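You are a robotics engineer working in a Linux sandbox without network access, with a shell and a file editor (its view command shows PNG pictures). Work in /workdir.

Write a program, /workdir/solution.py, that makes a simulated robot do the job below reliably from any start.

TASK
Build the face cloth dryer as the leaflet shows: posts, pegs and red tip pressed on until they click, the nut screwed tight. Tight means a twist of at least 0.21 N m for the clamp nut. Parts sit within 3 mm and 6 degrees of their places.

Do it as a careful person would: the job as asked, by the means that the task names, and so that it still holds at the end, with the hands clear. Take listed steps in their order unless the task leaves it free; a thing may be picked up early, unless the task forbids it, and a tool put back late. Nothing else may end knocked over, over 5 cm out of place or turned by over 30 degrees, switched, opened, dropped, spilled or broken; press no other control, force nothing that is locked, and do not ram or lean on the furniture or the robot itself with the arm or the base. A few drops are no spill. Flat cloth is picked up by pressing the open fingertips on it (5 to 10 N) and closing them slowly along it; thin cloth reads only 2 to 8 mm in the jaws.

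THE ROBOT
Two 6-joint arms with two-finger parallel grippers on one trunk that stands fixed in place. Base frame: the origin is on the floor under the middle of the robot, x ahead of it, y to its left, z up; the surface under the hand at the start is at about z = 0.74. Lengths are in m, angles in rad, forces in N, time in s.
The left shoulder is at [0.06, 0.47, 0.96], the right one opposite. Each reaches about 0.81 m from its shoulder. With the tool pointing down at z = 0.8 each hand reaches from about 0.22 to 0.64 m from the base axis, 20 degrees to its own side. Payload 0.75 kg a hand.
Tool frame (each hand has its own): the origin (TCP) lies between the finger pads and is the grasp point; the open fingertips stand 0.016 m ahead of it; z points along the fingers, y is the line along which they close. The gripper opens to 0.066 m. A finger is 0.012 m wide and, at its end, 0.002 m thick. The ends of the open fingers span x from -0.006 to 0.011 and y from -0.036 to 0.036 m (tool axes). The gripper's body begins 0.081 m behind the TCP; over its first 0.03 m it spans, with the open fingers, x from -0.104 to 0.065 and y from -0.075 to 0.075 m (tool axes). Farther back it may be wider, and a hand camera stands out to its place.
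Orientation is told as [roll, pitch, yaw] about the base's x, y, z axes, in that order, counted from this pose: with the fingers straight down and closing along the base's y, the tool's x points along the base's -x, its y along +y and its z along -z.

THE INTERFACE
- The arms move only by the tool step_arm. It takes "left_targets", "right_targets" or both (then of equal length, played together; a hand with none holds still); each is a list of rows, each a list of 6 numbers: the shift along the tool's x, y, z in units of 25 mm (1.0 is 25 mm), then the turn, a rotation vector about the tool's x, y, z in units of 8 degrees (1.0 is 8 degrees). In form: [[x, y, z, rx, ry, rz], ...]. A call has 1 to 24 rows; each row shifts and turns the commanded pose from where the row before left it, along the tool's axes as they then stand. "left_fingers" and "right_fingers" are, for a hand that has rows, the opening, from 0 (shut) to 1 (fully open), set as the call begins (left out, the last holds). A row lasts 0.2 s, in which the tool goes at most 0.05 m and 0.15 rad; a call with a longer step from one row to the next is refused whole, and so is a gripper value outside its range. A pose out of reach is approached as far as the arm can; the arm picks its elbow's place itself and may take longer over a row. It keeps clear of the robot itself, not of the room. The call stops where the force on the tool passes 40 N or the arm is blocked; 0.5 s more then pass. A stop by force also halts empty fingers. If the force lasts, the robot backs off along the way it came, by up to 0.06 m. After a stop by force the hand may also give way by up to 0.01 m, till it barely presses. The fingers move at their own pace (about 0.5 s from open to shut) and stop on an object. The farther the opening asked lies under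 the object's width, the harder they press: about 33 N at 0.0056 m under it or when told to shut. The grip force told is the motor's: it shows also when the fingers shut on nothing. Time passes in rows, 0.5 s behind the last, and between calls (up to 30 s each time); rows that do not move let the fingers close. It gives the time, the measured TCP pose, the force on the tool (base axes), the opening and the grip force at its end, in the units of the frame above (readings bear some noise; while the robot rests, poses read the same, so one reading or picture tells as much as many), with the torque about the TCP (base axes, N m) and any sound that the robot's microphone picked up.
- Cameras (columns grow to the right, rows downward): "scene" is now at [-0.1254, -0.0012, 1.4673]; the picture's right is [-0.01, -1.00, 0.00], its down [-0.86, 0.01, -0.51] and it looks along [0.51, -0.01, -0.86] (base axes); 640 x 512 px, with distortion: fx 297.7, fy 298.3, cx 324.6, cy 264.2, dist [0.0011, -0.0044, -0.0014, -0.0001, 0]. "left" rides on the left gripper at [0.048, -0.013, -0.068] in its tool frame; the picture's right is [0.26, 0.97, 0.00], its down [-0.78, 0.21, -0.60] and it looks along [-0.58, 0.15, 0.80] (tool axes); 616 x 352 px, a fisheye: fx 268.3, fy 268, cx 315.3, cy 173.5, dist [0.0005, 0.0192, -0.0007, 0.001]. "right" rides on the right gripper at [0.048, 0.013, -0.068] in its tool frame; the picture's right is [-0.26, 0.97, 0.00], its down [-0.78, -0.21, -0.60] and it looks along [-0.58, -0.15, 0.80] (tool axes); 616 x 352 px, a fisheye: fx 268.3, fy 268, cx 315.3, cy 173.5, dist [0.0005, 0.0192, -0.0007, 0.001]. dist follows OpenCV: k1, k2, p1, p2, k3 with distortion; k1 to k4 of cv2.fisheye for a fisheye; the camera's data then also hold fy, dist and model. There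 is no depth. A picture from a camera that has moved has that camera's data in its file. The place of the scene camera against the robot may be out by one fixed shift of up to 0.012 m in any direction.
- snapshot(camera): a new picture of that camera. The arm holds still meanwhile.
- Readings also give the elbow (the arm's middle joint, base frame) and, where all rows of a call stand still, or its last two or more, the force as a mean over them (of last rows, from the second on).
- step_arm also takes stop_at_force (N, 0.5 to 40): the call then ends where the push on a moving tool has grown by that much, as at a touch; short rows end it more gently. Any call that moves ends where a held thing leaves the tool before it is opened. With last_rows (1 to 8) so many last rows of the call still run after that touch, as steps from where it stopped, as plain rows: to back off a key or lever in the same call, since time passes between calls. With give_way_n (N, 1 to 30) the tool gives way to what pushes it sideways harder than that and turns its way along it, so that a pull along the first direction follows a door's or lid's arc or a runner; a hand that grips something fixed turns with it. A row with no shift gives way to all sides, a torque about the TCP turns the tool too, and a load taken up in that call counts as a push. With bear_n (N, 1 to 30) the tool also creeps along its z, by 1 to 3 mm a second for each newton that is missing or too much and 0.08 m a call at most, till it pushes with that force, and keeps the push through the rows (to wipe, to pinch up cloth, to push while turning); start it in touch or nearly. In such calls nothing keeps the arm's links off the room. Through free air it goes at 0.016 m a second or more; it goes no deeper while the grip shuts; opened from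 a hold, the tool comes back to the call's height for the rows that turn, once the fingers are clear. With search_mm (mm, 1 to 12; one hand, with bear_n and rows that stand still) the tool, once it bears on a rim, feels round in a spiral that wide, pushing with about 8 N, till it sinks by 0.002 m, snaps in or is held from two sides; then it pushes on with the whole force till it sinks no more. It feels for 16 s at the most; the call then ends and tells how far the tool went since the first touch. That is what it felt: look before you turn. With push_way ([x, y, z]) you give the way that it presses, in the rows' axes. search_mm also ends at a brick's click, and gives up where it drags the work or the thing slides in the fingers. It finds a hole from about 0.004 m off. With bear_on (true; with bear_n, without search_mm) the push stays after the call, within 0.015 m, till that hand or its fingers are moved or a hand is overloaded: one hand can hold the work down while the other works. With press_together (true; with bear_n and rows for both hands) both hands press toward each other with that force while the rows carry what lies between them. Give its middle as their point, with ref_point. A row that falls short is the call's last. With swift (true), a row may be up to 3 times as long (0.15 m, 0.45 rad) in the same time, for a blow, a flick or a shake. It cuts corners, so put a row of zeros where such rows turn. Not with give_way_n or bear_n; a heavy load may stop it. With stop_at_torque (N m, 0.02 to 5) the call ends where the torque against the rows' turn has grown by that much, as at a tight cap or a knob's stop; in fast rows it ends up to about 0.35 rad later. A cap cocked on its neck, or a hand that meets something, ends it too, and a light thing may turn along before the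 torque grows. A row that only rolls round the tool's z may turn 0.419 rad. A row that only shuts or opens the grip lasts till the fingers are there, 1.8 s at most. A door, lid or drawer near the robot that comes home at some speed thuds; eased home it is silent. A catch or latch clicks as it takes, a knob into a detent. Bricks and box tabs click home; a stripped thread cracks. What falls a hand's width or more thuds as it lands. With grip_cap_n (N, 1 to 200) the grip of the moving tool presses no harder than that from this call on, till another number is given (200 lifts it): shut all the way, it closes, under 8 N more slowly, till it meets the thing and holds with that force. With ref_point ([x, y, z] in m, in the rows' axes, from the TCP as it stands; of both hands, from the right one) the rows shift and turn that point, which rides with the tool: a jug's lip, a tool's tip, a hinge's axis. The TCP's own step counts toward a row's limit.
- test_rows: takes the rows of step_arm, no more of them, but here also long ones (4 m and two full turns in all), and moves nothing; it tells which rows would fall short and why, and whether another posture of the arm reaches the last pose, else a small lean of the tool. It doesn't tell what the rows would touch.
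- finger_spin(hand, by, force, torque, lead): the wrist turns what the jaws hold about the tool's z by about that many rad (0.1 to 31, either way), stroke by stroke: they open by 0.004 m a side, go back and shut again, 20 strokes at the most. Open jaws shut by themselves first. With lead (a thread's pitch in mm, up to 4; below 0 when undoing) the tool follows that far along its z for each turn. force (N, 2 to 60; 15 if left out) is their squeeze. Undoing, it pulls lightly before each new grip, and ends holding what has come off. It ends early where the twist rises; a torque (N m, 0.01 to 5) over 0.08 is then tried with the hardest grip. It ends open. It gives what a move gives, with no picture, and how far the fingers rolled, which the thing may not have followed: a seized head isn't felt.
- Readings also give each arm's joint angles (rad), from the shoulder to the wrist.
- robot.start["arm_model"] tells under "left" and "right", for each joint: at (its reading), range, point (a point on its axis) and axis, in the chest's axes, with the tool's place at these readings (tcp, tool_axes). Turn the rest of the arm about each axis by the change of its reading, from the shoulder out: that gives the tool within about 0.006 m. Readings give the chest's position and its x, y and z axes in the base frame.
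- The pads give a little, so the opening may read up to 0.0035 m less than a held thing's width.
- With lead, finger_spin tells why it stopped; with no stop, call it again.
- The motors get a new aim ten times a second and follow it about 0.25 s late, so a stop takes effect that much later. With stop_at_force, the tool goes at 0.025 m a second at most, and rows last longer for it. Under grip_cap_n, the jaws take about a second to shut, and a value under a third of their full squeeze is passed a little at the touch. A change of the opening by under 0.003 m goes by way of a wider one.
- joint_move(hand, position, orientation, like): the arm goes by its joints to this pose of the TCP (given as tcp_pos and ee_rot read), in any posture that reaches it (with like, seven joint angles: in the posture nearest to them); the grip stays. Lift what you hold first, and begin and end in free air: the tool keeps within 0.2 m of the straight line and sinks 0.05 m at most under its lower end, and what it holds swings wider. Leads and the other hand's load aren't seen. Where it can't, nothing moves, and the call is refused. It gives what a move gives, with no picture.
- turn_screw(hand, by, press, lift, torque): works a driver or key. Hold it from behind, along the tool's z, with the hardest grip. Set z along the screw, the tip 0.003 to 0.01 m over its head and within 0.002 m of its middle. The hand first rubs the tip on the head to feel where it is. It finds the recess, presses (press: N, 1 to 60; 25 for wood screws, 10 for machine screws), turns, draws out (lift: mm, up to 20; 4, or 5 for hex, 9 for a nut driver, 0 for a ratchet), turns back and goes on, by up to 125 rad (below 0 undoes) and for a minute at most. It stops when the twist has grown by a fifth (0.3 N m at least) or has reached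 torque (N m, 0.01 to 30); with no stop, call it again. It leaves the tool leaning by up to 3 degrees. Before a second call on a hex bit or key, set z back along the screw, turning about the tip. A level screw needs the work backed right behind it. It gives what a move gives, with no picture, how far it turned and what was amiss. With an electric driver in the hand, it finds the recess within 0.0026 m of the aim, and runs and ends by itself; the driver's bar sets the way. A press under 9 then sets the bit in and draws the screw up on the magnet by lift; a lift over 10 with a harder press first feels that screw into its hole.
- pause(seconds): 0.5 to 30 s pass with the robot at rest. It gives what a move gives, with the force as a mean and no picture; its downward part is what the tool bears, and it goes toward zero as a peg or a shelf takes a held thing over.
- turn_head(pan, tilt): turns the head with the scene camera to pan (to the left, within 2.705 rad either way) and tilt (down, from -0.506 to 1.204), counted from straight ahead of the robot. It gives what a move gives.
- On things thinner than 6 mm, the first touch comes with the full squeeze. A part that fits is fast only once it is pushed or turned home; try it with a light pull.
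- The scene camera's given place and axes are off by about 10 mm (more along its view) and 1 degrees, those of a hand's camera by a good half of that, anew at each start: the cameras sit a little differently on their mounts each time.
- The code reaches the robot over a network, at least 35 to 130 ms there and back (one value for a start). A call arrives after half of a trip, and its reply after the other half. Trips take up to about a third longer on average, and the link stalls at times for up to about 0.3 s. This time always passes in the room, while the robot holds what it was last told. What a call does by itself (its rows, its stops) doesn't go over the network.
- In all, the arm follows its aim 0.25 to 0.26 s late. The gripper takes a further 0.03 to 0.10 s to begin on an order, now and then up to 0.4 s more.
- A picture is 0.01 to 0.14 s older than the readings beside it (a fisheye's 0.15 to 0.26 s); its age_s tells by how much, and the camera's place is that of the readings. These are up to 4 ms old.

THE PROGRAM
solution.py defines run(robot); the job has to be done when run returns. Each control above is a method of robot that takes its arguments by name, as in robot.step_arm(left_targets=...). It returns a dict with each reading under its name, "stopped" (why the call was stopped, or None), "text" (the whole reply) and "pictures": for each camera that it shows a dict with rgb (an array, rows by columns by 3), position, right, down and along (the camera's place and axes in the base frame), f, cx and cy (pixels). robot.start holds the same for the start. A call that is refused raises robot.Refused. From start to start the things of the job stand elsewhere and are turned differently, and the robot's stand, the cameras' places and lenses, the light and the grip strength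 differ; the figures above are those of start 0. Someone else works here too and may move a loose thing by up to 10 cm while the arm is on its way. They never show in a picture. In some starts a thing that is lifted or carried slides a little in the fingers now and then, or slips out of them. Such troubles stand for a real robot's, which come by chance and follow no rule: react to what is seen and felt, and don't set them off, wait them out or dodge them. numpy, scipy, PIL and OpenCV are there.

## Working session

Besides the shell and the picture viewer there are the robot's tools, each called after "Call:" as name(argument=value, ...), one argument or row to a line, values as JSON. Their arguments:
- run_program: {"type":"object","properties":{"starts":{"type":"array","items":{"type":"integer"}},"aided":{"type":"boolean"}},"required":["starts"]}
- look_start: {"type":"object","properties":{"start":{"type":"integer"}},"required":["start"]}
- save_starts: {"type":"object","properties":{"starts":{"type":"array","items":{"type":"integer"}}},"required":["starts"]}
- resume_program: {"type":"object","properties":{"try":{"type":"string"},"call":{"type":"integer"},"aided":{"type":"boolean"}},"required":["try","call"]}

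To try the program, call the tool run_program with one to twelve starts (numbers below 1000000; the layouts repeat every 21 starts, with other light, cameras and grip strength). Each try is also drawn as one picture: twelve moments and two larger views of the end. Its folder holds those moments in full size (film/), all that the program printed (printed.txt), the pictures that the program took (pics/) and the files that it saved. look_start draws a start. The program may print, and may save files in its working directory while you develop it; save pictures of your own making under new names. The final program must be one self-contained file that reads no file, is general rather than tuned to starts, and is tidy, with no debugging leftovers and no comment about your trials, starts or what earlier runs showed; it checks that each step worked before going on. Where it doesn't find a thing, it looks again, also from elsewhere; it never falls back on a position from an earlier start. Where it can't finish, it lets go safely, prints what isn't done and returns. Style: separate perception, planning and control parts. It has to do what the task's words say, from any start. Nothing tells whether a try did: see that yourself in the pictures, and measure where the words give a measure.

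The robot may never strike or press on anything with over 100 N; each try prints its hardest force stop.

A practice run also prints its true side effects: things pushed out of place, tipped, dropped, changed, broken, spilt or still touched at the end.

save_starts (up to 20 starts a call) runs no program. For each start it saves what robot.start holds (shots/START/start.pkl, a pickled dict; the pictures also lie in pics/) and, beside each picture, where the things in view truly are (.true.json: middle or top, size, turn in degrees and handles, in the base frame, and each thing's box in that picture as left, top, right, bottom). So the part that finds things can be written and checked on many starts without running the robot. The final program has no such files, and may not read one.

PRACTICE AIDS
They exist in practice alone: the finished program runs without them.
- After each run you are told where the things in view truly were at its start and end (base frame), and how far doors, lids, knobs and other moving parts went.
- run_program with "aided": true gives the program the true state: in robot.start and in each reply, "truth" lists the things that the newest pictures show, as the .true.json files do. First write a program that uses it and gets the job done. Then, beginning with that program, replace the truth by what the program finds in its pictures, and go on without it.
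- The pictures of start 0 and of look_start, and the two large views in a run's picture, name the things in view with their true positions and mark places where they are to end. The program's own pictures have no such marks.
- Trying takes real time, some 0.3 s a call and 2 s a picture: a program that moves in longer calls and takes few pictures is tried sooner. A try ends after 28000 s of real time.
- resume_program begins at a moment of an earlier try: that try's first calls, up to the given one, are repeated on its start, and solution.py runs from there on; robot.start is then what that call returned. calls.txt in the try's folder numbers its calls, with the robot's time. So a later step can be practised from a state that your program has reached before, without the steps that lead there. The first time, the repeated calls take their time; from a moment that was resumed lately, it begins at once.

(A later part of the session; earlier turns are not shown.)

```bash
cd /workdir; cat src/h_planner.py src/b_kinematics.py
```

```text
# ======================================================================
# Planning: grasps, routes, places and viewpoints
# ======================================================================

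class Trouble(Exception):
    """A step did not go as planned."""


class World:
    """What is known of the table and of the things on it."""

    def __init__(self, hands):
        self.hands, self.parts = hands, make_parts()
        self.height = 0.74
        self.stand = Body("robot's stand", slab_shape(-300, 190, -700, 700, -300, 0), pose=shift(z=0.85))
        self.table = Body("table", slab_shape(0, 900, 0, 1800, -60, 0))
        self.wall = Body("wall", slab_shape(-700, 900, -200, -30, -100, 900))
        self.neighbour = Body("next table", slab_shape(0, 900, 1270, 1800, 0, 110))
        self.set_table(shift(0.25, -0.59, self.height))
        self.board, self.rack = Body("board", board_shape(), "wood"), Body("rack", rack_shape(), "wood")
        self.leaflet = Body("leaflet", leaflet_shape(), "white")
        self.foot = self.parts["foot"][0]
        self.surveyed = self.foot_placed = False
        self.imagined = []

    def set_table(self, corner):
        """Place the table by its near right corner, with the wall on its right and the next table on its left."""
        self.table.pose = self.wall.pose = self.neighbour.pose = corner
        self.front_edge = corner[0, 3] + corner[0, 1] * (-0.1 - corner[1, 3])

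    def things(self, *without):
        """All that has a known place, but for the robot and the bare table."""
        every = [self.board, self.rack, self.leaflet] + [part for parts in self.parts.values() for part in parts]
        return [body for body in every if body.pose is not None and body not in without]

    def obstacles(self, *without):
        return [self.table, self.stand, self.wall, self.neighbour] + self.imagined + self.things(*without)

    def finished(self, site):
        """The bodies of the dryer as it will stand at this site, by name."""
        bodies = {"foot": [self.foot.moved(frame(self.foot.pose[:3, :3], site))]}
        for name, under, seats in STEPS:
            bodies[name] = [self.parts[name][0].moved(parent.pose @ seat) for parent in bodies[under] for seat in seats]
        return bodies

    @contextmanager
    def imagining(self, dryer, name):
        """Take the dryer as an obstacle, as far as it will be built when the last part of this name is fetched."""
        names = list(dryer)[:list(dryer).index(name) + (len(dryer[name]) > 1)]
        self.imagined = [body for earlier in names for body in dryer[earlier]]
        try:
            yield
        finally:
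            self.imagined = []

    def built(self):
        return [self.foot] + [part for parts in self.parts.values() for part in parts if part.parent]

    def open_steps(self):
        """The leaflet's steps that are not done: the part's name, and the free places for it."""
        steps = []
        for name, under, seats in STEPS:
            places = [(parent, seat) for parent in self.parts[under] for seat in seats if not any(
                part.parent is parent and np.allclose(part.seat[:3, 3], seat[:3, 3], atol=MM) for part in self.parts[name])]
            steps += [(name, places)] if places else []
        return steps

    def loose(self, *without):
        return [body for body in self.things(self.foot, *without) if isinstance(body, Part) and not body.parent]


class Choices:
    """For each grip of a kind, the cheapest way to take it up or to set it down with one hand."""

    def __init__(self, hand, poses, costs, postures, gaps):
        """costs, postures and gaps have a row for each pose of the part and a column for each grip."""
        self.hand, self.which = hand, costs.argmin(0)
        column = np.arange(costs.shape[1])
        self.poses, self.costs = poses[self.which], costs[self.which, column]
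        self.postures, self.gaps = postures[self.which, column], gaps[self.which, column]


class Planner:
    HOVER, LIFT, BACK = 55 * MM, 35 * MM, 35 * MM
    HANDOVER, REGRASP = 0.9, 1.2

    def __init__(self, world, rng):
        self.world, self.rng = world, rng

    def _choices(self, hand, poses, grips, widths, lift, back, rate):
        """Rate all reachable pairs of pose and grip, with the fingers well apart or, failing that, less."""
        tools = (poses[:, None] @ grips).reshape(-1, 4, 4)
        widths = np.tile(widths, len(poses))
        postures, strain = hand.postures(tools, raised(tools, lift), tools @ shift(z=-back))
        live = np.flatnonzero(np.isfinite(strain) & (apply_each(tools, EZ * -0.14)[:, 2] > self.world.height + 0.04))
        live = live[hand.link_room(postures[live], self.world.obstacles(*self.world.loose()), 5 * MM) > 0]
        costs, gaps = np.full(len(tools), np.inf), np.zeros(len(tools))
        for gap, extra in ((Kind.GAP, 0.0), (2.3 * MM, 0.5)):
            cost = strain[live] + extra + rate(tools[live], widths[live], gap)
            better = cost < costs[live]
            costs[live[better]], gaps[live[better]] = cost[better], gap
            live = live[cost > strain[live] + 0.5]
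        shape = (len(poses), len(grips))
        return Choices(hand, poses, costs.reshape(shape), postures.reshape(*shape, 6), gaps.reshape(shape))

    @staticmethod
    def _rate(checks):
        """Add up penalties for lack of room. Each check: tools, openings, obstacles, least and ample room."""
        cost = np.zeros(len(checks[0][0]))
        for tools, openings, obstacles, least, ample, weight in checks:
            live = np.flatnonzero(np.isfinite(cost))
            room = gripper_room(tools[live], openings[live], obstacles, ample)
            cost[live] += np.where(room > least, weight * ramp(room, ample, least) ** 2, np.inf)
        return cost

    def pickings(self, hand, part, pose=None):
        """The ways to pick the part up from where it lies, or from another pose."""
        kind, pose = part.kind, part.pose if pose is None else pose
        loose = self.world.loose(part)
        firm = self.world.obstacles(part, *loose)

        def rate(tools, widths, gap):
            wide = widths + 2 * gap
            return self._rate([(tools, wide, firm, 0.6 * MM, 1.2 * MM, 0.2), (tools, widths, firm, 0.4 * MM, 0.5 * MM, 0),
                               (tools @ shift(z=-5 * MM), wide, firm, 0.6 * MM, 4 * MM, 1),
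                               (tools, wide, loose, -3 * MM, 3 * MM, 3), (tools, widths, loose, -3 * MM, 1 * MM, 2)] +
                              [(trip, wide, firm + loose, -1 * MM, 4 * MM, 1) for trip in
                               (tools @ shift(z=-15 * MM), tools @ shift(z=-30 * MM), raised(tools, 15 * MM))] +
                              [(trip, wide, firm + loose, 4 * MM, 10 * MM, 0.5) for trip in
                               (tools @ shift(z=-self.HOVER), raised(tools, self.LIFT))])

        tools, widths, costs, _ = kind.approaches
        choices = self._choices(hand, pose @ kind.shape.copies, tools, widths, self.LIFT, self.HOVER, rate)
        under_another = kind.cloud.room(raised(pose, 6 * MM)[None], loose, 0.0)[0] < -1.5 * MM
        choices.costs += costs + 2.0 * under_another
        return choices

    def placings(self, hand, part, goals, joining, held=False):
        """The ways to join the part, or to put it down, at any of the goals; for the grip in hand or for all."""
        kind, obstacles = part.kind, self.world.obstacles(part)
        if held:
            grips, widths, flaws = hand.grip[None], np.array([hand.width]), np.array([kind.flaw_of(hand.grip)])
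        else:
            grips, widths, flaws = kind.grips, kind.widths, kind.flaws + 0.5 * kind.weakness
        flaws = flaws if joining else np.zeros(len(grips))
        lift = kind.lift if joining else self.LIFT
        least, ample = (1.5 * MM, 6 * MM) if joining else (-1 * MM, 0)

        def rate(tools, widths, gap):
            wide = widths + 2 * gap
            return self._rate([(tools, wide, obstacles, least, ample, 0.6)] +
                              [(trip, wide, obstacles, 2 * MM, 6 * MM, 0.4) for trip in
                               (tools @ shift(z=-15 * MM), raised(tools, lift / 2))] +
                              [(trip, wide, obstacles, 4 * MM, 10 * MM, 0.4) for trip in
                               (tools @ shift(z=-self.BACK), raised(tools, lift))])

        poses = (np.array(goals)[:, None] @ kind.shape.copies).reshape(-1, 4, 4)
        usable = np.where(np.isfinite(flaws)[:, None, None], grips, np.nan)
        choices = self._choices(hand, poses, usable, widths, lift, self.BACK, rate)
        choices.costs += flaws
        choices.which //= len(kind.shape.copies)
        return choices

    @staticmethod
    def partners(kind, grip, width):
        """For each grip of the kind, the cost of sharing the part with this one, and the best copy of it."""
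        grips = (kind.shape.copies[:, None] @ kind.grips).reshape(-1, 4, 4)
        wide = np.tile(kind.widths + 2 * kind.GAP, len(kind.shape.copies))
        cost = np.where(grips[:, :3, 2] @ grip[:3, 2] < 0.5, 0.0, np.inf)
        for mine, theirs in ((0, 0), (0, 0.025), (0.025, 0)):
            live = np.flatnonzero(np.isfinite(cost))
            room = gripper_room(grips[live] @ shift(z=-theirs), wide[live],
                                gripper_bodies(grip @ shift(z=-mine), width + 2 * kind.GAP), 12 * MM)
            cost[live] = np.maximum(cost[live], np.where(room > 4 * MM, 0.6 * ramp(room, 12 * MM, 4 * MM), np.inf))
        cost = cost.reshape(-1, len(kind.grips))
        return cost.min(0), cost.argmin(0)

    def prospects(self, part, goals):
        """For each hand and grip, the cost of joining the part with at most 0, 1 and 2 handovers on the way."""
        kind, hands = part.kind, self.world.hands
        levels = [{hand: self.placings(hand, part, goals, joining=True).costs for hand in hands}]
        for _ in range(0 if kind.stands else 2):
            level = {hand: costs.copy() for hand, costs in levels[-1].items()}
            for hand in hands:
                onward = levels[-1][hand.other] + kind.weakness
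                for i in varied(kind.grips, onward, 14):
                    if i not in kind.partners:
                        kind.partners[i] = self.partners(kind, kind.grips[i], kind.widths[i])[0]
                    np.minimum(level[hand], self.HANDOVER + kind.partners[i] + onward[i], out=level[hand])
            levels.append(level)
        return levels

    def best_pick(self, parts, onward, poses=None):
        """Of all parts, hands and grips the cheapest, counting the way onward: cost, part, choices, grip."""
        options = [(np.inf, None, None, None)]
        for part, pose in zip(parts, poses or [None] * len(parts)):
            for hand in self.world.hands:
                if np.isfinite(onward[hand]).any():
                    choices = self.pickings(hand, part, pose)
                    total = choices.costs + onward[hand][part.kind.approaches[3]] + part.failures * self.rng.random(len(choices.costs)) * 0.5
                    options.append((total.min() + 0.3 * part.failures, part, choices, total.argmin()))
        return min(options, key=lambda option: option[0])

    def spots(self, part, rate, keep_off=()):
        """For one free place after another, best first by their rating, the poses in which the part may rest there."""
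        world, shape, cloud = self.world, part.shape, part.kind.cloud
        boards = [world.board, world.rack]
        others = world.things(part, *boards) + list(keep_off)
        places = grid([world.front_edge + 0.03, world.table.pose[1, 3] + 0.07, 0], [0.72, 0.6, 0], 0.012).reshape(-1, 3)
        places[:, 2] = ground_at(places, boards, world.height)
        room = np.min([body.shape.distance(apply(inv(body.pose), places + EZ * height))
                       for body in others for height in (4 * MM, 12 * MM)], 0)
        score = np.where(room > 0.02, rate(places) + 0.5 * ramp(room - shape.radius, 0.045, 0), np.inf)
        corners = np.vstack(shape.corners) - shape.middle
        lying = shape.rests[:1] if part.kind.stands else shape.rests[1:3]
        turns = [rz(yaw) @ R for R in lying for yaw in np.arange(0, 360, 30 if shape.symmetry == 1 else 360) * DEG]
        rests = np.array([frame(R, -EZ * (corners @ R[2]).min()) for R in turns])
        outlines = corners @ rests[:, :3, :3].transpose(0, 2, 1) * (1 + 8 * MM / shape.radius)
        for i in np.argsort(score)[:np.isfinite(score).sum()]:
            if np.isfinite(score[i]):
                around = places[i] + outlines
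                level = (ground_at(around, boards, world.height) == places[i, 2]) & (around[..., 0] > world.front_edge + 0.01)
                poses = shift(*places[i]) @ rests[level.all(1)] @ shift(*-shape.middle)
                poses = poses[cloud.room(raised(poses, 8 * MM), boards, 8 * MM) > 7 * MM]
                poses = poses[cloud.room(poses, others, 15 * MM) > 14 * MM]
                if len(poses):
                    score[np.linalg.norm(places - places[i], axis=1) < 0.04] = np.inf
                    yield list(poses)

    def best_move(self, part, poses):
        """The cheapest way for one hand to take the part to one of these poses: cost, choices, grip."""
        ends = {hand: self.placings(hand, part, poses, joining=False).costs for hand in self.world.hands}
        imagined, self.world.imagined = self.world.imagined, []
        cost, _, choices, i = self.best_pick([part], ends)
        self.world.imagined = imagined
        return cost, choices, i

    def ferry_spots(self, part, onward):
        """Free places, best first, from which a hand can take the part onward; and what that costs."""
        receiver = min(onward, key=lambda hand: onward[hand].min())
        near_part = np.linalg.norm((part.middle - receiver.shoulder)[:2]) < 0.7

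        def rate(places):
            far = [np.linalg.norm((places - hand.shoulder)[:, :2], axis=1) for hand in (receiver, receiver.other)]
            return 3 * ramp(far[0], 0.48, 0.75) ** 2 + (0.2 if near_part else 2) * ramp(far[1], 0.5, 0.75) ** 2

        spots = list(islice(self.spots(part, rate), 8))
        costs = [self.best_pick([part], onward, poses[:1])[0] for poses in spots]
        return [(costs[i], spots[i]) for i in np.argsort(costs) if np.isfinite(costs[i])]

    def meeting(self, giver, grip, count=8000):
        """Postures of both hands for a handover to this grip, or None."""
        world, taker, part = self.world, giver.other, giver.load
        poses = np.tile(np.eye(4), (count, 1, 1))
        poses[:, :3, :3] = Rotation.random(count, self.rng).as_matrix()
        poses[:, :3, 3] = self.rng.uniform([world.front_edge + 0.1, -0.25, world.height + 0.1],
                                           [world.front_edge + 0.28, 0.25, world.height + 0.45], (count, 3))
        poses = poses @ shift(*-part.shape.middle)
        mine, theirs = poses @ giver.grip, poses @ grip
        (given, cost), (taken, strain) = (hand.postures(tools, tools @ shift(z=-self.HOVER))
                                          for hand, tools in ((giver, mine), (taker, theirs)))
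        cost = cost + strain + 1.5 * poses[:, 2, 3] + 0.05 * np.abs(given - giver.joints).max(1)
        best = np.argsort(np.nan_to_num(cost, nan=np.inf))[:min(300, np.isfinite(cost).sum())]
        obstacles = world.obstacles(part)
        for hand, q in ((giver, given), (taker, taken)):
            best = best[hand.room(q[best], obstacles, 31 * MM) > 30 * MM]
        for i in best:
            if min(giver.link_room(given[i], taker.bodies(taken[i]), 0.02)[0],
                   taker.link_room(taken[i], giver.bodies(given[i]), 0.02)[0]) > 0.01:
                return given[i], taken[i]
        return None

    def views(self, hand, targets, distances, elevations, obstacles, margin):
        """Random free postures, one try for each target, from which the camera looks at it; and their strain."""
        count, mount = len(targets), hand.rig.mount
        bearing = np.arctan2(*(targets - hand.shoulder)[:, 1::-1].T)
        angles = self.rng.uniform([-1.3, -1.7, -np.pi], [1.3, 0.5, np.pi], (count, 3)) + bearing[:, None] * EX
        tools = np.tile(np.eye(4), (count, 1, 1))
        tools[:, :3, :3] = Rotation.from_euler("ZYZ", angles + [0, np.pi, 0]).as_matrix()
        sight = tools[:, :3, :3] @ mount[:3, :3] @ unit([0, -0.2, 1])
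        eyes = targets - sight * self.rng.uniform(*distances, (count, 1))
        tools[:, :3, 3] = eyes - tools[:, :3, :3] @ mount[:3, 3]
        steep = np.arcsin(-sight[:, 2]) / DEG
        postures, strain = hand.postures(tools[(steep > elevations[0]) & (steep < elevations[1])])
        postures, strain = postures[np.isfinite(strain)], strain[np.isfinite(strain)]
        free = hand.room(postures, obstacles, margin + MM) > margin
        return postures[free], strain[free]

    def best_view(self, hand, points, blockers, obstacles, elevations=(15, 60), unlike=()):
        """A posture from which the camera sees most of these points, across the sights from other eyes; or None."""
        middle = points.mean(0)
        near = 0.1 + np.ptp(points, axis=0).max() / 3
        postures, strain = self.views(hand, np.tile(middle, (1200, 1)), (near, near + 0.1), elevations, obstacles, 22 * MM)
        eyes = (hand.tools(postures) @ hand.rig.mount)[:, :3, 3]
        cost = 0.4 * strain + 0.12 * np.abs(postures - hand.joints).max(1) + 4 * np.linalg.norm(eyes - middle, axis=1)
        for eye in unlike:
            cost += 0.8 * (unit(eyes - middle) @ unit(eye - middle)) ** 2
        best = np.argsort(cost)[:40]
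        hidden = np.array([hidden_share(points, eyes[i], blockers) for i in best])
        return postures[best[np.argmin(cost[best] + 2 * hidden)]] if len(best) else None

    def survey_views(self, hands, lenses, cells, count, obstacles):
        """For each hand a round of varied postures; together they see each cell from several sides."""
        options = []
        for hand in hands:
            targets = cells[self.rng.integers(len(cells), size=1500)]
            postures, strain = self.views(hand, targets, (0.2, 0.33), (42, 80), obstacles, 30 * MM)
            for q, cost, camera in list(zip(postures, strain, hand.tools(postures) @ hand.rig.mount))[:250]:
                seen, lens = apply(inv(camera), cells), lenses[hand]
                sharp = np.minimum(1, (0.26 / np.linalg.norm(seen, axis=1)) ** 2.5)
                options.append((hand, q, cost, camera, lens.lookup(lens.clear, lens.pixels(seen)) * sharp))
        rounds, covering = {hand: [] for hand in hands}, np.zeros(len(cells))
        if not options:
            return rounds
        sights, turns = np.array([o[4] for o in options]), np.array([o[3][:3, :3] for o in options])
        appeal = np.exp(-0.4 * np.array([o[2] for o in options]))
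        for _ in range(count):
            best = np.argmax(appeal * (np.exp(-covering / 1.5) * (1 - np.exp(-sights / 1.5))).sum(1))
            hand, q = options[best][:2]
            rounds[hand].append(q)
            covering += sights[best]
            alike = ramp((turns * turns[best]).sum((1, 2)), 1.8, 3)
            appeal *= np.where([o[0] is hand for o in options], 0.9 - 0.45 * alike, 1)
        return {hand: shortest_round(hand.joints, postures) for hand, postures in rounds.items()}

    def foot_site(self):
        """Where the foot should stand: one hand must reach straight down onto the nut, and the other come near."""
        world = self.world
        left, right = world.board.middle[1], world.rack.middle[1]
        places = grid([world.front_edge + 0.07, right, 0], [0.65, left, 0], 2 * MM).reshape(-1, 3) + EZ * world.height
        places = np.vstack([places, world.foot.pose[:3, 3]])
        reach = np.sort([np.linalg.norm((places - hand.shoulder)[:, :2], axis=1) for hand in world.hands], 0)
        cost = 12 * np.maximum(reach[0] - 0.475, 0) + 100 * np.maximum(reach[0] - 0.495, 0) + 2 * reach[1] - 0.7 * (places[:, 1] > 0)
        cost += 20 * np.maximum(world.front_edge + 0.09 - places[:, 0], 0)
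        for board in (world.board, world.rack):
            beside = np.abs(apply(inv(board.pose), places) - board.shape.middle) - (board.shape.high - board.shape.middle)
            cost += np.where(np.linalg.norm(np.maximum(beside[:, :2], 0), axis=1) > 0.09, 0, 50)
        cost[-1] -= 0.3
        return places[cost.argmin()]


def varied(grips, costs, count):
    """The indices of some cheap grips that differ from each other."""
    costs, chosen = costs.copy(), []
    while len(chosen) < count and np.isfinite(costs.min()):
        i = costs.argmin()
        chosen.append(i)
        apart = np.linalg.norm(grips[:, :3, 2] - grips[i, :3, 2], axis=1) + np.linalg.norm(grips[:, :3, 3] - grips[i, :3, 3], axis=1) / 0.04
        costs += 0.3 * ramp(apart, 0.9, 0.2)
        costs[i] = np.inf
    return chosen


def shortest_round(start, postures):
    """The postures in an order that keeps the way from the start short."""
    ordered, left = [start], list(postures)
    while left:
        ordered.append(left.pop(int(np.argmin([np.abs(q - ordered[-1]).max() for q in left]))))
    return ordered[1:]


def hidden_share(points, eye, blockers):
    hidden = np.zeros(len(points), bool)
    for body in blockers:
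        back = inv(body.pose)
        hidden |= body.shape.hides(apply(back, points), apply(back, eye))
    return hidden.mean()


# ======================================================================
# Kinematics of one arm
# ======================================================================

def _turns(axis, angles):
    """Rotations about a coordinate axis (1 is y, 2 is z), one for each angle."""
    i, j = ((2, 0), (0, 1))[axis - 1]
    R = np.zeros((len(angles), 3, 3))
    R[:, axis, axis] = 1
    R[:, i, i] = R[:, j, j] = np.cos(angles)
    R[:, j, i] = np.sin(angles)
    R[:, i, j] = -R[:, j, i]
    return R


class Chain:
    """Waist, shoulder, elbow, forearm roll, wrist pitch and wrist roll."""

    UPPER = np.array([0.05955, 0.0, 0.3])
    FORE, HAND = 0.2997, 0.1995
    LOW = np.array([-3.05, -1.81, 0.035, -3.05, -1.83, -3.05])
    HIGH = np.array([3.05, 1.22, 3.10, 3.05, 2.19, 3.05])

    def __init__(self, shoulder):
        self.shoulder = np.array(shoulder, float)

    def links(self, q):
        """Elbows, wrists and tool frames for rows of joint angles."""
        q = np.atleast_2d(q)
        R = _turns(2, q[:, 0]) @ _turns(1, q[:, 1])
        elbow = self.shoulder + R @ self.UPPER
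        R = R @ _turns(1, q[:, 2])
        wrist = elbow + R[:, :, 2] * self.FORE
        T = np.tile(np.eye(4), (len(q), 1, 1))
        T[:, :3, :3] = R @ _turns(2, q[:, 3]) @ _turns(1, q[:, 4]) @ _turns(2, q[:, 5])
        T[:, :3, 3] = wrist + T[:, :3, 2] * self.HAND
        return elbow, wrist, T

    def tool(self, q):
        return self.links(q)[2][0]

    def jacobian(self, q):
        """How the tool's twist, in base axes, follows the joints."""
        elbow, wrist, T = (x[0] for x in self.links(q))
        side, fore = rz(q[0])[:, 1], unit(wrist - elbow)
        axes = np.array([EZ, side, side, fore, rot(fore * q[3]) @ side, T[:3, 2]])
        pivots = np.array([self.shoulder, self.shoulder, elbow, wrist, wrist, wrist])
        return np.vstack([np.cross(axes, T[:3, 3] - pivots).T, axes.T])

    def solve(self, T):
        """Both wrist postures for each tool frame, (n, 2, 6); not a number where out of reach."""
        T = np.reshape(T, (-1, 4, 4))
        way = T[:, :3, 3] - T[:, :3, 2] * self.HAND - self.shoulder
        upper, crook = np.linalg.norm(self.UPPER), np.arctan2(self.UPPER[0], self.UPPER[2])
        cosine = ((way ** 2).sum(1) - upper ** 2 - self.FORE ** 2) / (2 * upper * self.FORE)
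        bend = np.where(np.abs(cosine) < 1, np.arccos(np.clip(cosine, -1, 1)), np.nan)
        waist = np.arctan2(way[:, 1], way[:, 0])
        lean = np.arctan2(np.hypot(way[:, 0], way[:, 1]), way[:, 2]) - crook
        lean = lean - np.arctan2(self.FORE * np.sin(bend), upper + self.FORE * np.cos(bend))
        M = (_turns(2, waist) @ _turns(1, lean + bend + crook)).transpose(0, 2, 1) @ T[:, :3, :3]
        postures = [[waist, lean, bend + crook, np.arctan2(s * M[:, 1, 2], s * M[:, 0, 2]),
                     s * np.arccos(np.clip(M[:, 2, 2], -1, 1)), np.arctan2(s * M[:, 2, 1], -s * M[:, 2, 0])]
                    for s in (1, -1)]
        return np.array(postures).transpose(2, 0, 1)

    def nearest(self, T, q):
        """For each tool frame the posture nearest to its q, unwrapped; limits are not heeded."""
        steps = wrap(self.solve(T) - np.reshape(q, (-1, 1, 6)))
        first = np.abs(steps[:, 0]).sum(1, keepdims=True) <= np.abs(steps[:, 1]).sum(1, keepdims=True)
        return (q + np.where(first, steps[:, 0], steps[:, 1])).reshape(np.shape(T)[:-2] + (6,))
```

```bash
cd /workdir; cat src/f_clearance.py dev/harness.py dev/core.py dev/go.sh dev/jd.py dev/ed.py
```

```text
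# ======================================================================
# Planning: reach and clearance
# ======================================================================

class Cloud:
    """Balls that cover the skin of a rigid thing, in small groups for a quick first test."""

    def __init__(self, points, radii):
        groups = [np.arange(len(points))]
        while len(groups[0]) > 16:
            groups = [half for group in groups for half in
                      np.array_split(group[np.argsort(points[group, np.ptp(points[group], axis=0).argmax()])], 2)]
        index = np.array([np.resize(group, len(groups[0])) for group in groups])
        self.points, self.radii = points[index], np.broadcast_to(radii, len(points))[index]
        self.centres = self.points.mean(1)
        self.bounds = (np.linalg.norm(self.points - self.centres[:, None], axis=2) + self.radii).max(1)

    def room(self, poses, obstacles, room):
        """The given room, or less where the obstacles come nearer. Deep overlaps are not told apart."""
        room = np.array(np.broadcast_to(room, len(poses)), float)
        if not len(poses):
            return room
        turns, places = poses[:, :3, :3].transpose(0, 2, 1), poses[:, None, :3, 3]
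        centres = self.centres @ turns + places
        low, high = centres.min((0, 1)), centres.max((0, 1))
        for body in obstacles:
            shape, middle = body.shape, body.middle
            if np.maximum(low - middle, middle - high).max() > shape.radius + self.bounds.max() + room.max():
                continue
            back, live = inv(body.pose), np.flatnonzero(room > -4 * MM)
            local = apply(back, centres[live])
            gap = np.maximum(shape.low - local, local - shape.high).max(2) - self.bounds
            i, group = np.nonzero(gap < room[live, None])
            near = shape.distance(local[i, group]) - self.bounds[group] < room[live[i]]
            i, group = live[i[near]], group[near]
            for part in range(0, len(i), 2000):
                k, g = i[part:part + 2000], group[part:part + 2000]
                points = apply(back, self.points[g] @ turns[k] + places[k]).reshape(-1, 3)
                np.minimum.at(room, k, (shape.distance(points).reshape(len(k), -1) - self.radii[g]).min(1))
        return room


def finger_cloud():
    fine, coarse = np.vstack(FINGER.skins(2.5 * MM)), np.vstack(FINGER.skins(7 * MM))
    points = np.vstack([fine[fine[:, 2] > -8 * MM], coarse[coarse[:, 2] <= -8 * MM]])
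    return Cloud(points, 3 * MM * ramp(points[:, 2], 0, -50 * MM))


FINGER_CLOUD = finger_cloud()
PALM_CLOUD = Cloud(np.vstack(PALM.skins(16 * MM)), 8 * MM)
LINK_BALL = Cloud(np.zeros((1, 3)), 55 * MM)
FINGERTIP = np.array([3.3, 0, 16.6]) * MM
WIDE_OPEN = 66 * MM


def gripper_room(tools, openings, obstacles, most=10 * MM):
    """How near the obstacles come to a gripper at each of these tool frames."""
    aside = np.tile(np.eye(4), (len(tools), 1, 1))
    room = PALM_CLOUD.room(tools, obstacles, most)
    for side in (1, -1):
        aside[:, 1, 1], aside[:, 1, 3] = side, side * np.asarray(openings) / 2
        room = FINGER_CLOUD.room(tools @ aside, obstacles, room)
    return room


def gripper_bodies(tool, opening):
    return [Body("palm", PALM, pose=tool)] + [Body("finger", FINGER, pose=tool @ side) for side in finger_frames(opening)]


class Hand:
    """One arm as the planner knows it. Its joint angles are always those that would be read."""

    SWEEP = np.array([0.55, 0.55, 0.42, 0.18, 0.22, 0.1])

    def __init__(self, name, rig):
        self.name, self.rig = name, rig
        self.shoulder = rig.chain.shoulder
        self.rest = np.array([0.0, -0.75, 1.9, 0.0, 1.3, 0.0])
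        self.joints = self.opening = self.load = self.grip = self.width = self.other = None

    @property
    def tool(self):
        return self.rig.tool(self.joints)

    def tools(self, q):
        return shift(*self.rig.errors[6:9]) @ self.rig.chain.links(q + self.rig.errors[:6])[2]

    def nearest(self, tools, q):
        errors = self.rig.errors
        return self.rig.chain.nearest(shift(*-errors[6:9]) @ tools, q + errors[:6]) - errors[:6]

    @staticmethod
    def strain(q):
        """How unfit postures are for fine work; infinite for those that the arm cannot take."""
        slack = np.minimum(q - Chain.LOW, Chain.HIGH - q).min(-1)
        bend, wrist = q[..., 2] - 0.2, np.abs(q[..., 4])
        motor_in = wrist - 1.65 - 0.55 * ramp(np.cos(q[..., 5]) * np.sign(q[..., 4]), -0.8, 0.1)
        cost = 0.5 * ramp(slack, 0.3, 0.05) + 0.8 * ramp(bend, 0.75, 0.2) ** 2 + 0.4 * ramp(wrist, 0.35, 0.05)
        cost = cost + 0.1 * np.abs(q[..., 3]) + 0.02 * np.abs(q[..., 5])
        return np.where((slack > 0.04) & (bend > 0.2) & (motor_in < 0), cost, np.inf)

    def postures(self, tools, *side_trips):
        """For each tool frame the best posture and its strain, if short straight moves reach its side trips."""
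        errors = self.rig.errors
        both = wrap(self.rig.chain.solve(shift(*-errors[6:9]) @ tools) - errors[:6])
        costs = self.strain(both)
        for trip in side_trips:
            i, k = np.nonzero(np.isfinite(costs))
            there = self.nearest(trip[i], both[i, k])
            costs[i, k] += np.where(np.abs(there - both[i, k]).max(1) < 0.9, 0.2 * self.strain(there), np.inf)
        return both[np.arange(len(both)), costs.argmin(1)], costs.min(1)

    def link_room(self, q, obstacles, room):
        elbow, wrist, _ = self.rig.chain.links(q)
        balls = [(self.shoulder + 2 * elbow) / 3] + [elbow + share * (wrist - elbow) for share in np.linspace(0, 1, 7)]
        poses = np.tile(np.eye(4), (len(balls) * len(elbow), 1, 1))
        poses[:, :3, 3] = np.vstack(balls)
        return LINK_BALL.room(poses, obstacles, np.tile(np.broadcast_to(room, len(elbow)), len(balls))).reshape(len(balls), -1).min(0)

    def room(self, q, obstacles, most=30 * MM):
        """How near the obstacles come to the arm, with what it holds, in each posture."""
        tools = self.tools(q)
        room = self.link_room(q, obstacles, gripper_room(tools, self.opening, obstacles, most))
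        return self.load.kind.cloud.room(tools @ inv(self.grip), obstacles, room) if self.load else room

    def bodies(self, q=None):
        """The arm as a set of obstacles."""
        q = self.joints if q is None else q
        elbow, wrist, _ = (x[0] for x in self.rig.chain.links(q))
        links = [Body("link", LINK, pose=frame(turn_onto(EZ, b - a), a)) for a, b in ((self.shoulder, elbow), (elbow, wrist))]
        return links + gripper_bodies(self.rig.tool(q), self.opening)


def find_path(hand, goal, obstacles, front_edge, rng, margin=20 * MM):
    """Postures after the present one, with straight free ways between them, that end at the goal; or None."""
    ends = np.array([hand.joints, goal])
    room_at_ends = hand.room(ends, obstacles)
    least_x = min(front_edge + 0.04, hand.tools(ends)[:, 0, 3].min() - 5 * MM) if hand.load else 0.15

    def free(q):
        away = np.linalg.norm((q[:, None] - ends) * hand.SWEEP, axis=2)
        needed = np.minimum(margin, (room_at_ends - 1.5 * MM + 0.12 * away).min(1))
        ok = (np.isfinite(hand.strain(q)) | (away.min(1) < 0.02)) & (hand.tools(q)[:, 0, 3] > least_x)
        ok[ok] = hand.room(q[ok], obstacles, margin + MM) > needed[ok]
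        return ok

    def way_free(a, b):
        steps = int(np.abs(b - a) @ hand.SWEEP / (14 * MM)) + 2
        return free(np.linspace(a, b, steps)[2::5]).all() and free(np.linspace(a, b, steps)).all()

    if way_free(*ends):
        return [goal]
    lifts = [hand.nearest(shift(z=up) @ hand.tools(ends) @ shift(z=-back), ends)
             for up in (0, 0.04, 0.09, 0.16) for back in (0, 0.04, 0.09) if up or back]
    lifts += [ends + [0, -a, a * b, 0, a * c, 0] for a in (0.2, 0.45) for b, c in ((0, 1), (0.7, 0))]
    nodes, known = np.vstack([ends] + [q[free(q)] for q in (np.nan_to_num(np.vstack(lifts), nan=9.0),)]), {}
    for attempt in range(10):
        share = rng.random((min(40 + 20 * attempt, 140), 1))
        extra = ends[0] + share * (ends[1] - ends[0]) - [0, 0.25, 0, 0, 0, 0]
        extra = extra + rng.normal(size=extra.shape) * [0.2, 0.25, 0.25, 0.3, 0.4, 0.4] * (1 + 0.4 * (attempt % 5))
        nodes = np.vstack([nodes, extra[free(extra)]])
        steps = np.abs(nodes[:, None] - nodes)
        lengths = (steps * [1.7, 1.7, 1.3, 1, 1, 1]).max(2) + 0.5 * steps @ hand.SWEEP + 0.35
        for _ in range(60):
            for (a, b), ok in known.items():
                lengths[a, b] = lengths[b, a] = lengths[a, b] * ok
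            before = dijkstra(lengths, indices=0, return_predecessors=True)[1]
            route = [1]
            while before[route[0]] >= 0:
                route.insert(0, before[route[0]])
            if route[0] != 0:
                break
            for a, b in zip(route, route[1:]):
                if (a, b) not in known:
                    known[a, b] = way_free(nodes[a], nodes[b])
                if not known[a, b]:
                    break
            else:
                return list(nodes[route[1:]])
    return None
"""dev: runs the Builder with logging, checkpoints and resume"""
import sys; sys.path.insert(0,'/workdir/dev')
import os; os.environ['OPENBLAS_NUM_THREADS']='1'
import core, traceback
from core import *
cv2.setNumThreads(1)
class Counter(Log):
    n=0; B=None
    def __getattr__(s,name):
        f=Log.__getattr__(s,name)
        def g(**k):
            s.n+=1; r=f(**k)
            if s.B: pickle.dump((s.n,[(v.aim,v.aim_known) for v in s.B.servos.values()]),s._a); s._a.flush()
            return r
        return g
def state(B):
    W=B.world; parts=[p for ps in W.parts.values() for p in ps]
    return dict(parts=[(p.name,p.pose,parts.index(p.parent) if p.parent else None,p.seat,p.failures) for p in parts],flags=(W.surveyed,W.foot_placed),bias=[list(B.link.biases[h]) for h in W.hands],
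        fix=[b.pose for b in (W.table,W.board,W.rack,W.leaflet)],edge=W.front_edge,
        hands=[(h.rig.nominal_mount,h.rig.chain.shoulder,h.rig.errors,h.rig.white,parts.index(h.load) if h.load else None,h.grip,h.width,B.servos[h].aim,B.servos[h].aim_known,h.joints,h.opening) for h in W.hands])
def restore(B,S):
    W=B.world; parts=[p for ps in W.parts.values() for p in ps]
    for p,(n,T,par,seat,f) in zip(parts,S['parts']): p.pose,p.parent,p.seat,p.failures=T,None if par is None else parts[par],seat,f
    for b,T in zip((W.table,W.board,W.rack,W.leaflet),S['fix']): b.pose=T
    W.set_table(W.table.pose); W.surveyed,W.foot_placed=S.get('flags',(True,True))
    for h,b in zip(W.hands,S.get('bias',[])): B.link.biases[h]=list(b)
    for h,x in zip(W.hands,S['hands']):
        h.rig.nominal_mount,h.rig.chain.shoulder,h.rig.errors,h.rig.white,l,h.grip,h.width,B.servos[h].aim,B.servos[h].aim_known,h.joints,h.opening=x; h.load=None if l is None else parts[l]
        B.scout.lenses[h].refresh()
class Fake:
    Refused=Exception
    def __init__(s,start): s.start=start
def offline(d,tag):
    S=pickle.load(open(f'{d}/ck_{tag}.pkl','rb')); B=Builder(Fake(S['start'])); restore(B,S); return B
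def begin(robot,ck=None):
    robot=Counter(robot); out=open('notes.txt','w',buffering=1)
    core.note=lambda *w:print('[%d %.0fs %.0fc]'%(robot.n,robot.last['time'],time.process_time()),*w,file=out)
    core.print=lambda *w,**k:core.note('!!',*w)
    S=ck and pickle.load(open(ck,'rb'))
    if S: robot.start=S['start']; robot.n=S['n']
    open('n0','w').write(str(robot.n)); B=Builder(robot)
    if S: restore(B,S)
    robot.B=B; robot._a=open('aims.pkl','wb')
    def save(tag): pickle.dump(dict(state(B),start=robot.start,n=robot.n),open(f'ck_{tag}.pkl','wb')); core.note('CHECK',tag)
    B.save=save; fits=open('fits.pkl','wb'); m=B.scout.measure
    def measure(pictures,doubts,**k):
        before=state(B); r=m(pictures,doubts,**k); parts=[p for ps in B.world.parts.values() for p in ps]
        pickle.dump(dict(n=robot.n,before=before,after=state(B),doubts={parts.index(b):c for b,c in doubts.items()},k=k,pics=[([h.rig for h in B.world.hands].index(p.rig),p.joints_read,p.opening,p.jitter) for p in pictures],r=r),fits); fits.flush(); return r
    B.scout.measure=measure
    return B
class Halt(Exception): pass
def stages(robot,ck=None,until=None,limit=2600,skip=(),few=False):
    """run the job from a checkpoint, saving one after each step"""
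    B=begin(robot,ck); W=B.world; step=B.next_step; core.STEPS[:]=[s for s in STEPS if s[0] not in skip]
    if few:
        core.STEPS[5]=('arm','hub',STEPS[5][2][::3]); o=W.open_steps
        W.open_steps=lambda:[(n,q) for n,p in o() for q in [[x for x in p if n!='peg' or x[0].parent]] if q]
    def next_step():
        if B.link.reading['time']>limit: raise Halt('time')
        name='survey' if not W.surveyed else 'foot' if not W.foot_placed else W.open_steps()[0][0] if W.open_steps() else None
        try: r=step()
        except Trouble: B.save('trouble%d'%B.link.robot.n); raise
        if name:
            tag=name.replace(' ','')+(str(sum(p.parent is not None for p in W.parts[name])) if name not in ('survey','foot') else ''); B.save(tag)
            if tag==until: raise Halt('until')
        return r
    B.next_step=next_step
    try: B.build()
    except Halt as e: core.note('HALT',e)
    except Exception: core.note(traceback.format_exc()); print(traceback.format_exc()[-200:])
    print('open:',[(n,len(p)) for n,p in W.open_steps()][:2])
    return B
"""dev: executes the src modules in one namespace"""
import glob,sys,os,pickle,time
sys.path.insert(0,'/workdir/dev')
from view import shots,mosaic,crop
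from lib0 import load,Log,extra
for _f in sorted(glob.glob('/workdir/src/[a-z]_*.py')): exec(compile(open(_f).read(),_f,'exec'))
np.set_printoptions(precision=3,suppress=True,linewidth=200)
def tcp_of(r,h):
    a=r[h+'_ee_rot']; return frame(rz(a[2])@ry(a[1])@rx(a[0])@np.diag([-1.,1,-1]),r[h+'_tcp_pos'])
def q_of(r,h,ch):
    s=-1 if h=='left' else 1
    return ch.nearest(tcp_of(r,h),np.array(r[h+'_joint angles'])[[0,1,3,4,5,6]]*[s,1,1,s,1,s])
def rigs_of(start):
    R={h:Rig(inv(tcp_of(start,h))@camera_frame(start['pictures'][h]),Chain((.06,y,.96))) for h,y in (('left',.47),('right',-.47))}
    R['scene']=Rig(camera_frame(start['pictures']['scene'])); return R
def pic_of(s,R):
    h=s['cam']
    return Picture(s['pic'],R[h]) if h=='scene' else Picture(s['pic'],R[h],q_of(s['r'],h,R[h].chain),s['r'][h+'_opening'])
def draw(pic,bodies,z=1,box=None,gamma=.8,fingers=False,others=()):
    a=[Edges(pic,b.shape,b.pose,in_the_way(pic,b,list(bodies)+list(others))).pixels for b in bodies if b.pose is not None]
    if fingers: a+=[Edges(pic,FINGER,pic.tool@f,known=pic.in_lens).pixels for f in finger_frames(pic.opening)]
    a=np.vstack(a+[np.zeros((0,2))])
    if box=='auto' and len(a): box=(*np.maximum(a.min(0).astype(int)-10,0),*(a.max(0).astype(int)+11))
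    if box is None or box=='auto': box=(0,0,*pic.size)
    x0,y0,x1,y1=box; im=(255*(pic.rgb[y0:y1,x0:x1]/255.)**gamma).astype(np.uint8)
    if z>20: z=z/max(im.shape)
    im=cv2.resize(im,None,fx=z,fy=z,interpolation=cv2.INTER_CUBIC)
    for u in a: cv2.circle(im,tuple((((u-[x0,y0]+.5)*z-.5)*16).astype(int).tolist()),8 if z<1.6 else 14,(255,0,255),-1,cv2.LINE_AA,4)
    return im
def darkmask(P):
    m=np.mean([cv2.morphologyEx((cv2.blur(p.rgb.max(2),(3,3))<0.42*np.percentile(p.rgb.max(2),75)).astype(np.uint8),cv2.MORPH_OPEN,np.ones((11,11),np.uint8)) for p in P],0)>.6
    m=cv2.dilate(m.astype(np.uint8),np.ones((9,9),np.uint8))==0
    for p in P: p.clear=p.in_lens&m
def table_white(P):
    f=np.vstack([cv2.blur(p.rgb,(3,3))[p.clear][::5] for p in P]).astype(float)+4; c=np.log(f[:,[0,2]]/f[:,1:2])
    k=(np.abs(c-[-.05,-.12])<[.3,.2]).all(1)&(f[:,1]>70); return np.median(f[k],0)
def defaults(f):
    import inspect; return {k:float(v.default) for k,v in inspect.signature(f).parameters.items()}
def dims(build,par,groups,free=None,iters=(3,2,1.5,1.2,1.2),psig=2.):
    """groups: list of dict(T=pose, obs=[(pic, A, B)], cov); the shape's pose in a picture is A@T@B"""
    par=dict(par); free=free or list(par); p0=dict(par); nf=len(free)
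    for g in groups: g.setdefault('T0',g['T'])
    for rng in iters:
        sh=build(**par); alt=[]
        for k in free:
            for e in (0.02,-0.02,0.005,-0.005):
                s2=build(**{**par,k:par[k]+e})
                if len(s2.centre)==len(sh.centre): break
            alt.append((s2,e))
        Js=[];offs=[];ws=[]; N=nf+6*len(groups)
        for v,g in enumerate(groups):
            for pic,A,B,known,bl in g['obs']:
                T=A@g['T']@B; E=Edges(pic,sh,T,bl,known=known)
                if len(E)<5: continue
                off,w=pic.find_edges(E.pixels,E.normals,rng); J=np.zeros((len(E),N))
                J[:,nf+6*v:nf+6*v+6]=E.response((A@g['T'])[:3,3])@np.kron(np.eye(2),A[:3,:3]); eye=apply(inv(T),pic.pose[:3,3])
                for j,(s2,e) in enumerate(alt):
                    c=((apply(T,s2.edges_from(eye)[0][E.index])-E.points)*E.gradient).sum(1)/e; J[:,j]=np.where(np.abs(c)>30,0,c)
                Js.append(J);offs.append(off);ws.append(w)
        J=np.vstack(Js);off=np.concatenate(offs);w=np.concatenate(ws); x=np.zeros(N)
        P=block_diag(np.eye(nf)/psig**2,*[np.linalg.inv(g['cov']) for g in groups]); d=np.r_[[par[k]-p0[k] for k in free],np.concatenate([offset(g['T'],g['T0']) for g in groups])]
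        for it in range(6):
            r=off-J@x; ww=w/(1+(r/(rng*.35))**2); H=J.T@(J*ww[:,None])+P; x=np.linalg.solve(H,J.T@(ww*off)-P@d)
        for j,k in enumerate(free): par[k]+=x[j]
        for v,g in enumerate(groups): g['T']=nudge(g['T'],x[nf+6*v:nf+6*v+6])
    sd=np.sqrt(np.diag(np.linalg.inv(H)))*0.4
    print(build.__name__,', '.join('%s=%.2f'%(k,par[k])+('(%.1f)'%sd[j] if sd[j]>.15 else '') for j,k in enumerate(free)),'| mad %.2f'%np.median(np.abs(r[w>.5])))
    return par
def rigs0(start):
    R=rigs_of(start)
    for h,(e,w) in pickle.load(open('/workdir/dev/rig0.pkl','rb')).items(): R[h].errors=e; R[h].white=w
    return R
#!/bin/bash
# go.sh RUN TAG UNTIL : dev solution that resumes from a checkpoint; prints the call number
if [ "$1" = "-" ]; then ck=None; else d=$(ls -d /workdir/runs/$1* | head -1); ck="'$d/ck_$2.pkl'"; echo $(basename $d) $(grep "CHECK $2\$" $d/notes.txt | cut -d' ' -f1); fi
u=None; [ -n "$3" ] && u="'$3'"
cat > /workdir/solution.py <<F
import sys; sys.path.insert(0,'/workdir/dev')
from harness import *
def run(robot):
    stages(robot,$ck,$u)
F
"""joint data: per call aims and joint readings"""
from harness import *
def joint_data(d):
    L=load(d); f=open(d+'/aims.pkl','rb'); A={}
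    while True:
        try: n,a=pickle.load(f); A[n]=a
        except EOFError: break
    S=pickle.load(open(d+'/ck_survey.pkl','rb')); out=[]
    tag={}
    for l in open(d+'/notes.txt'):
        if l.startswith('['): tag.setdefault(int(l.split()[0][1:]),l.split(']',1)[1].split()[0])
    for k,h in enumerate(('left','right')):
        ch=Chain(S['hands'][k][1]); b=np.median(S['bias'][k],0); qs={}
        for n,(name,kw,r) in enumerate(L):
            if h+'_tcp_pos' not in r: continue
            qs[n]=ch.nearest(shift(*-b)@tool_read(r,h),np.delete(r[h+'_joint angles'],2)*mirror(h))
            if name=='step_arm' and h+'_targets' in kw and n in A and n-1 in A and n-1 in qs:
                out.append(dict(d=d[-8:],h=h,n=n,q0=qs[n-1],q=qs[n],a=A[n][k][0],ok=A[n][k][1] and not r['stopped'],rows=len(kw[h+'_targets']),tag=tag.get(n,''),F=np.array(r[h+'_force']),M=np.array(r[h+'_wrist_torque']),ch=ch,op=r[h+'_opening'],fing=h+'_fingers' in kw))
    for a,b in zip(out,out[1:]): b['a0']=a['a'] if a['h']==b['h'] and np.abs(a['q']-b['q0']).max()<.004 else None
    out[0]['a0']=None
    return out
if __name__=='__main__':
    D=[x for d in sorted(glob.glob('/workdir/runs/021*')) for x in joint_data(d)]
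    pickle.dump(D,open('/workdir/v/jd.pkl','wb'))
def sub(p,*pairs):
    p='/workdir/src/'+p if '/' not in p else p
    s=open(p).read()
    for a,b in pairs:
        if isinstance(a,tuple): i=s.index(a[0]); a=s[i:s.index(a[1],i)] if a[1] else s[i:]
        assert s.count(a)==1,(p,a[:60],s.count(a)); s=s.replace(a,b)
    open(p,'w').write(s)
```

```bash
cd /workdir; for d in runs/021*; do tail -1 $d/notes.txt | cut -c1-100; done; grep -l search_mm -r runs/*/calls.txt | head
```

```text
[685 1127s 90c] !! trying again: the hands cannot meet to pass the arm

[861 1519s 103c] HALT time
[1056 1502s 86c] HALT time

[899 1667s 91c] HALT time
```

```bash
cd /workdir; cat dev/lib0.py | head -60; cat dev/sum.py; nproc; free -g
```

```text
import numpy as np, os, sys, time, json, pickle
from scipy.spatial.transform import Rotation as Rot
np.set_printoptions(precision=4,suppress=True,linewidth=200)
R0=np.diag([-1.,1,-1])
def pose(r,h):
    return np.array(r[h+'_tcp_pos']), Rot.from_euler('xyz',r[h+'_ee_rot']).as_matrix()@R0
def rpy(a): return Rot.from_euler('xyz',a).as_matrix()@R0
def rows_to(p,R,p1,R1,n=None,step=0.04,ang=0.13):
    rv=Rot.from_matrix(R.T@R1).as_rotvec()
    if n is None: n=max(1,int(np.ceil(max(np.linalg.norm(p1-p)/step,np.linalg.norm(rv)/ang))))
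    rows=[];Rc=R
    for i in range(n):
        d=Rc.T@(p1-p)/n
        rows.append([float(x) for x in list(d/0.025)+list(np.degrees(rv/n)/8)])
        Rc=Rc@Rot.from_rotvec(rv/n).as_matrix()
    return rows
class Log:
    def __init__(s,robot):
        s._r=robot; s.start=robot.start; s.Refused=robot.Refused; s.last=robot.start
        s._f=open('log.pkl','wb'); pickle.dump(('start',{},robot.start),s._f); s._f.flush()
    def __getattr__(s,n):
        f=getattr(s._r,n)
        def g(**k):
            r=f(**k)
            if 'left_tcp_pos' in r: s.last=r
            pickle.dump((n,k,r),s._f); s._f.flush()
            return r
        return g
def load(d):
    f=open(d+'/log.pkl','rb'); out=[]
    while True:
        try: out.append(pickle.load(f))
        except EOFError: return out
def extra(r):
    return [l[:110] for l in r['text'].split('\n') if not l.startswith(('left_','right_','chest','head','time','left joints','right joints','stops so far'))]
"""sum.py RUN... : compact summary of notes"""
import sys,glob,re
for a in sys.argv[1:]:
  for d in sorted(glob.glob('/workdir/runs/%s*'%a)):
    L=open(d+'/notes.txt').read().split('\n'); out=[]; last=None
    for l in L:
        m=re.match(r'\[(\d+) (\d+)s (\d+)c\] +(.*)',l)
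        if not m: continue
        n,t,c,w=m.groups()
        if w.startswith('CHECK') and 'trouble' not in w: out.append(w[6:]+'@'+t)
        elif w.startswith('!!'): x='{%s:%s}'%(n,w[3:].replace('trying again: ','').replace('the ','')); out.append(x)
        elif 'thud' in w or 'crack' in w: out.append('{%s:%s}'%(n,'thud' if 'thud' in w else 'CRACK'))
        elif w.startswith('Traceback'): out.append('TRACEBACK '+[x for x in L if 'Error' in x or x.startswith('core.')][-1])
        elif w.startswith('HALT'): out.append(w)
    print(d.split('/')[-1],'cpu',c,'calls',n,':',re.sub(r'(\{\d+:([^}]*)\})(?: \{\d+:\2\})+',r'\1*',' '.join(out)),'\n')
2
               total        used        free      shared  buff/cache   available
Mem:               3           0           3           0           0           3
Swap:              0           0           0
```

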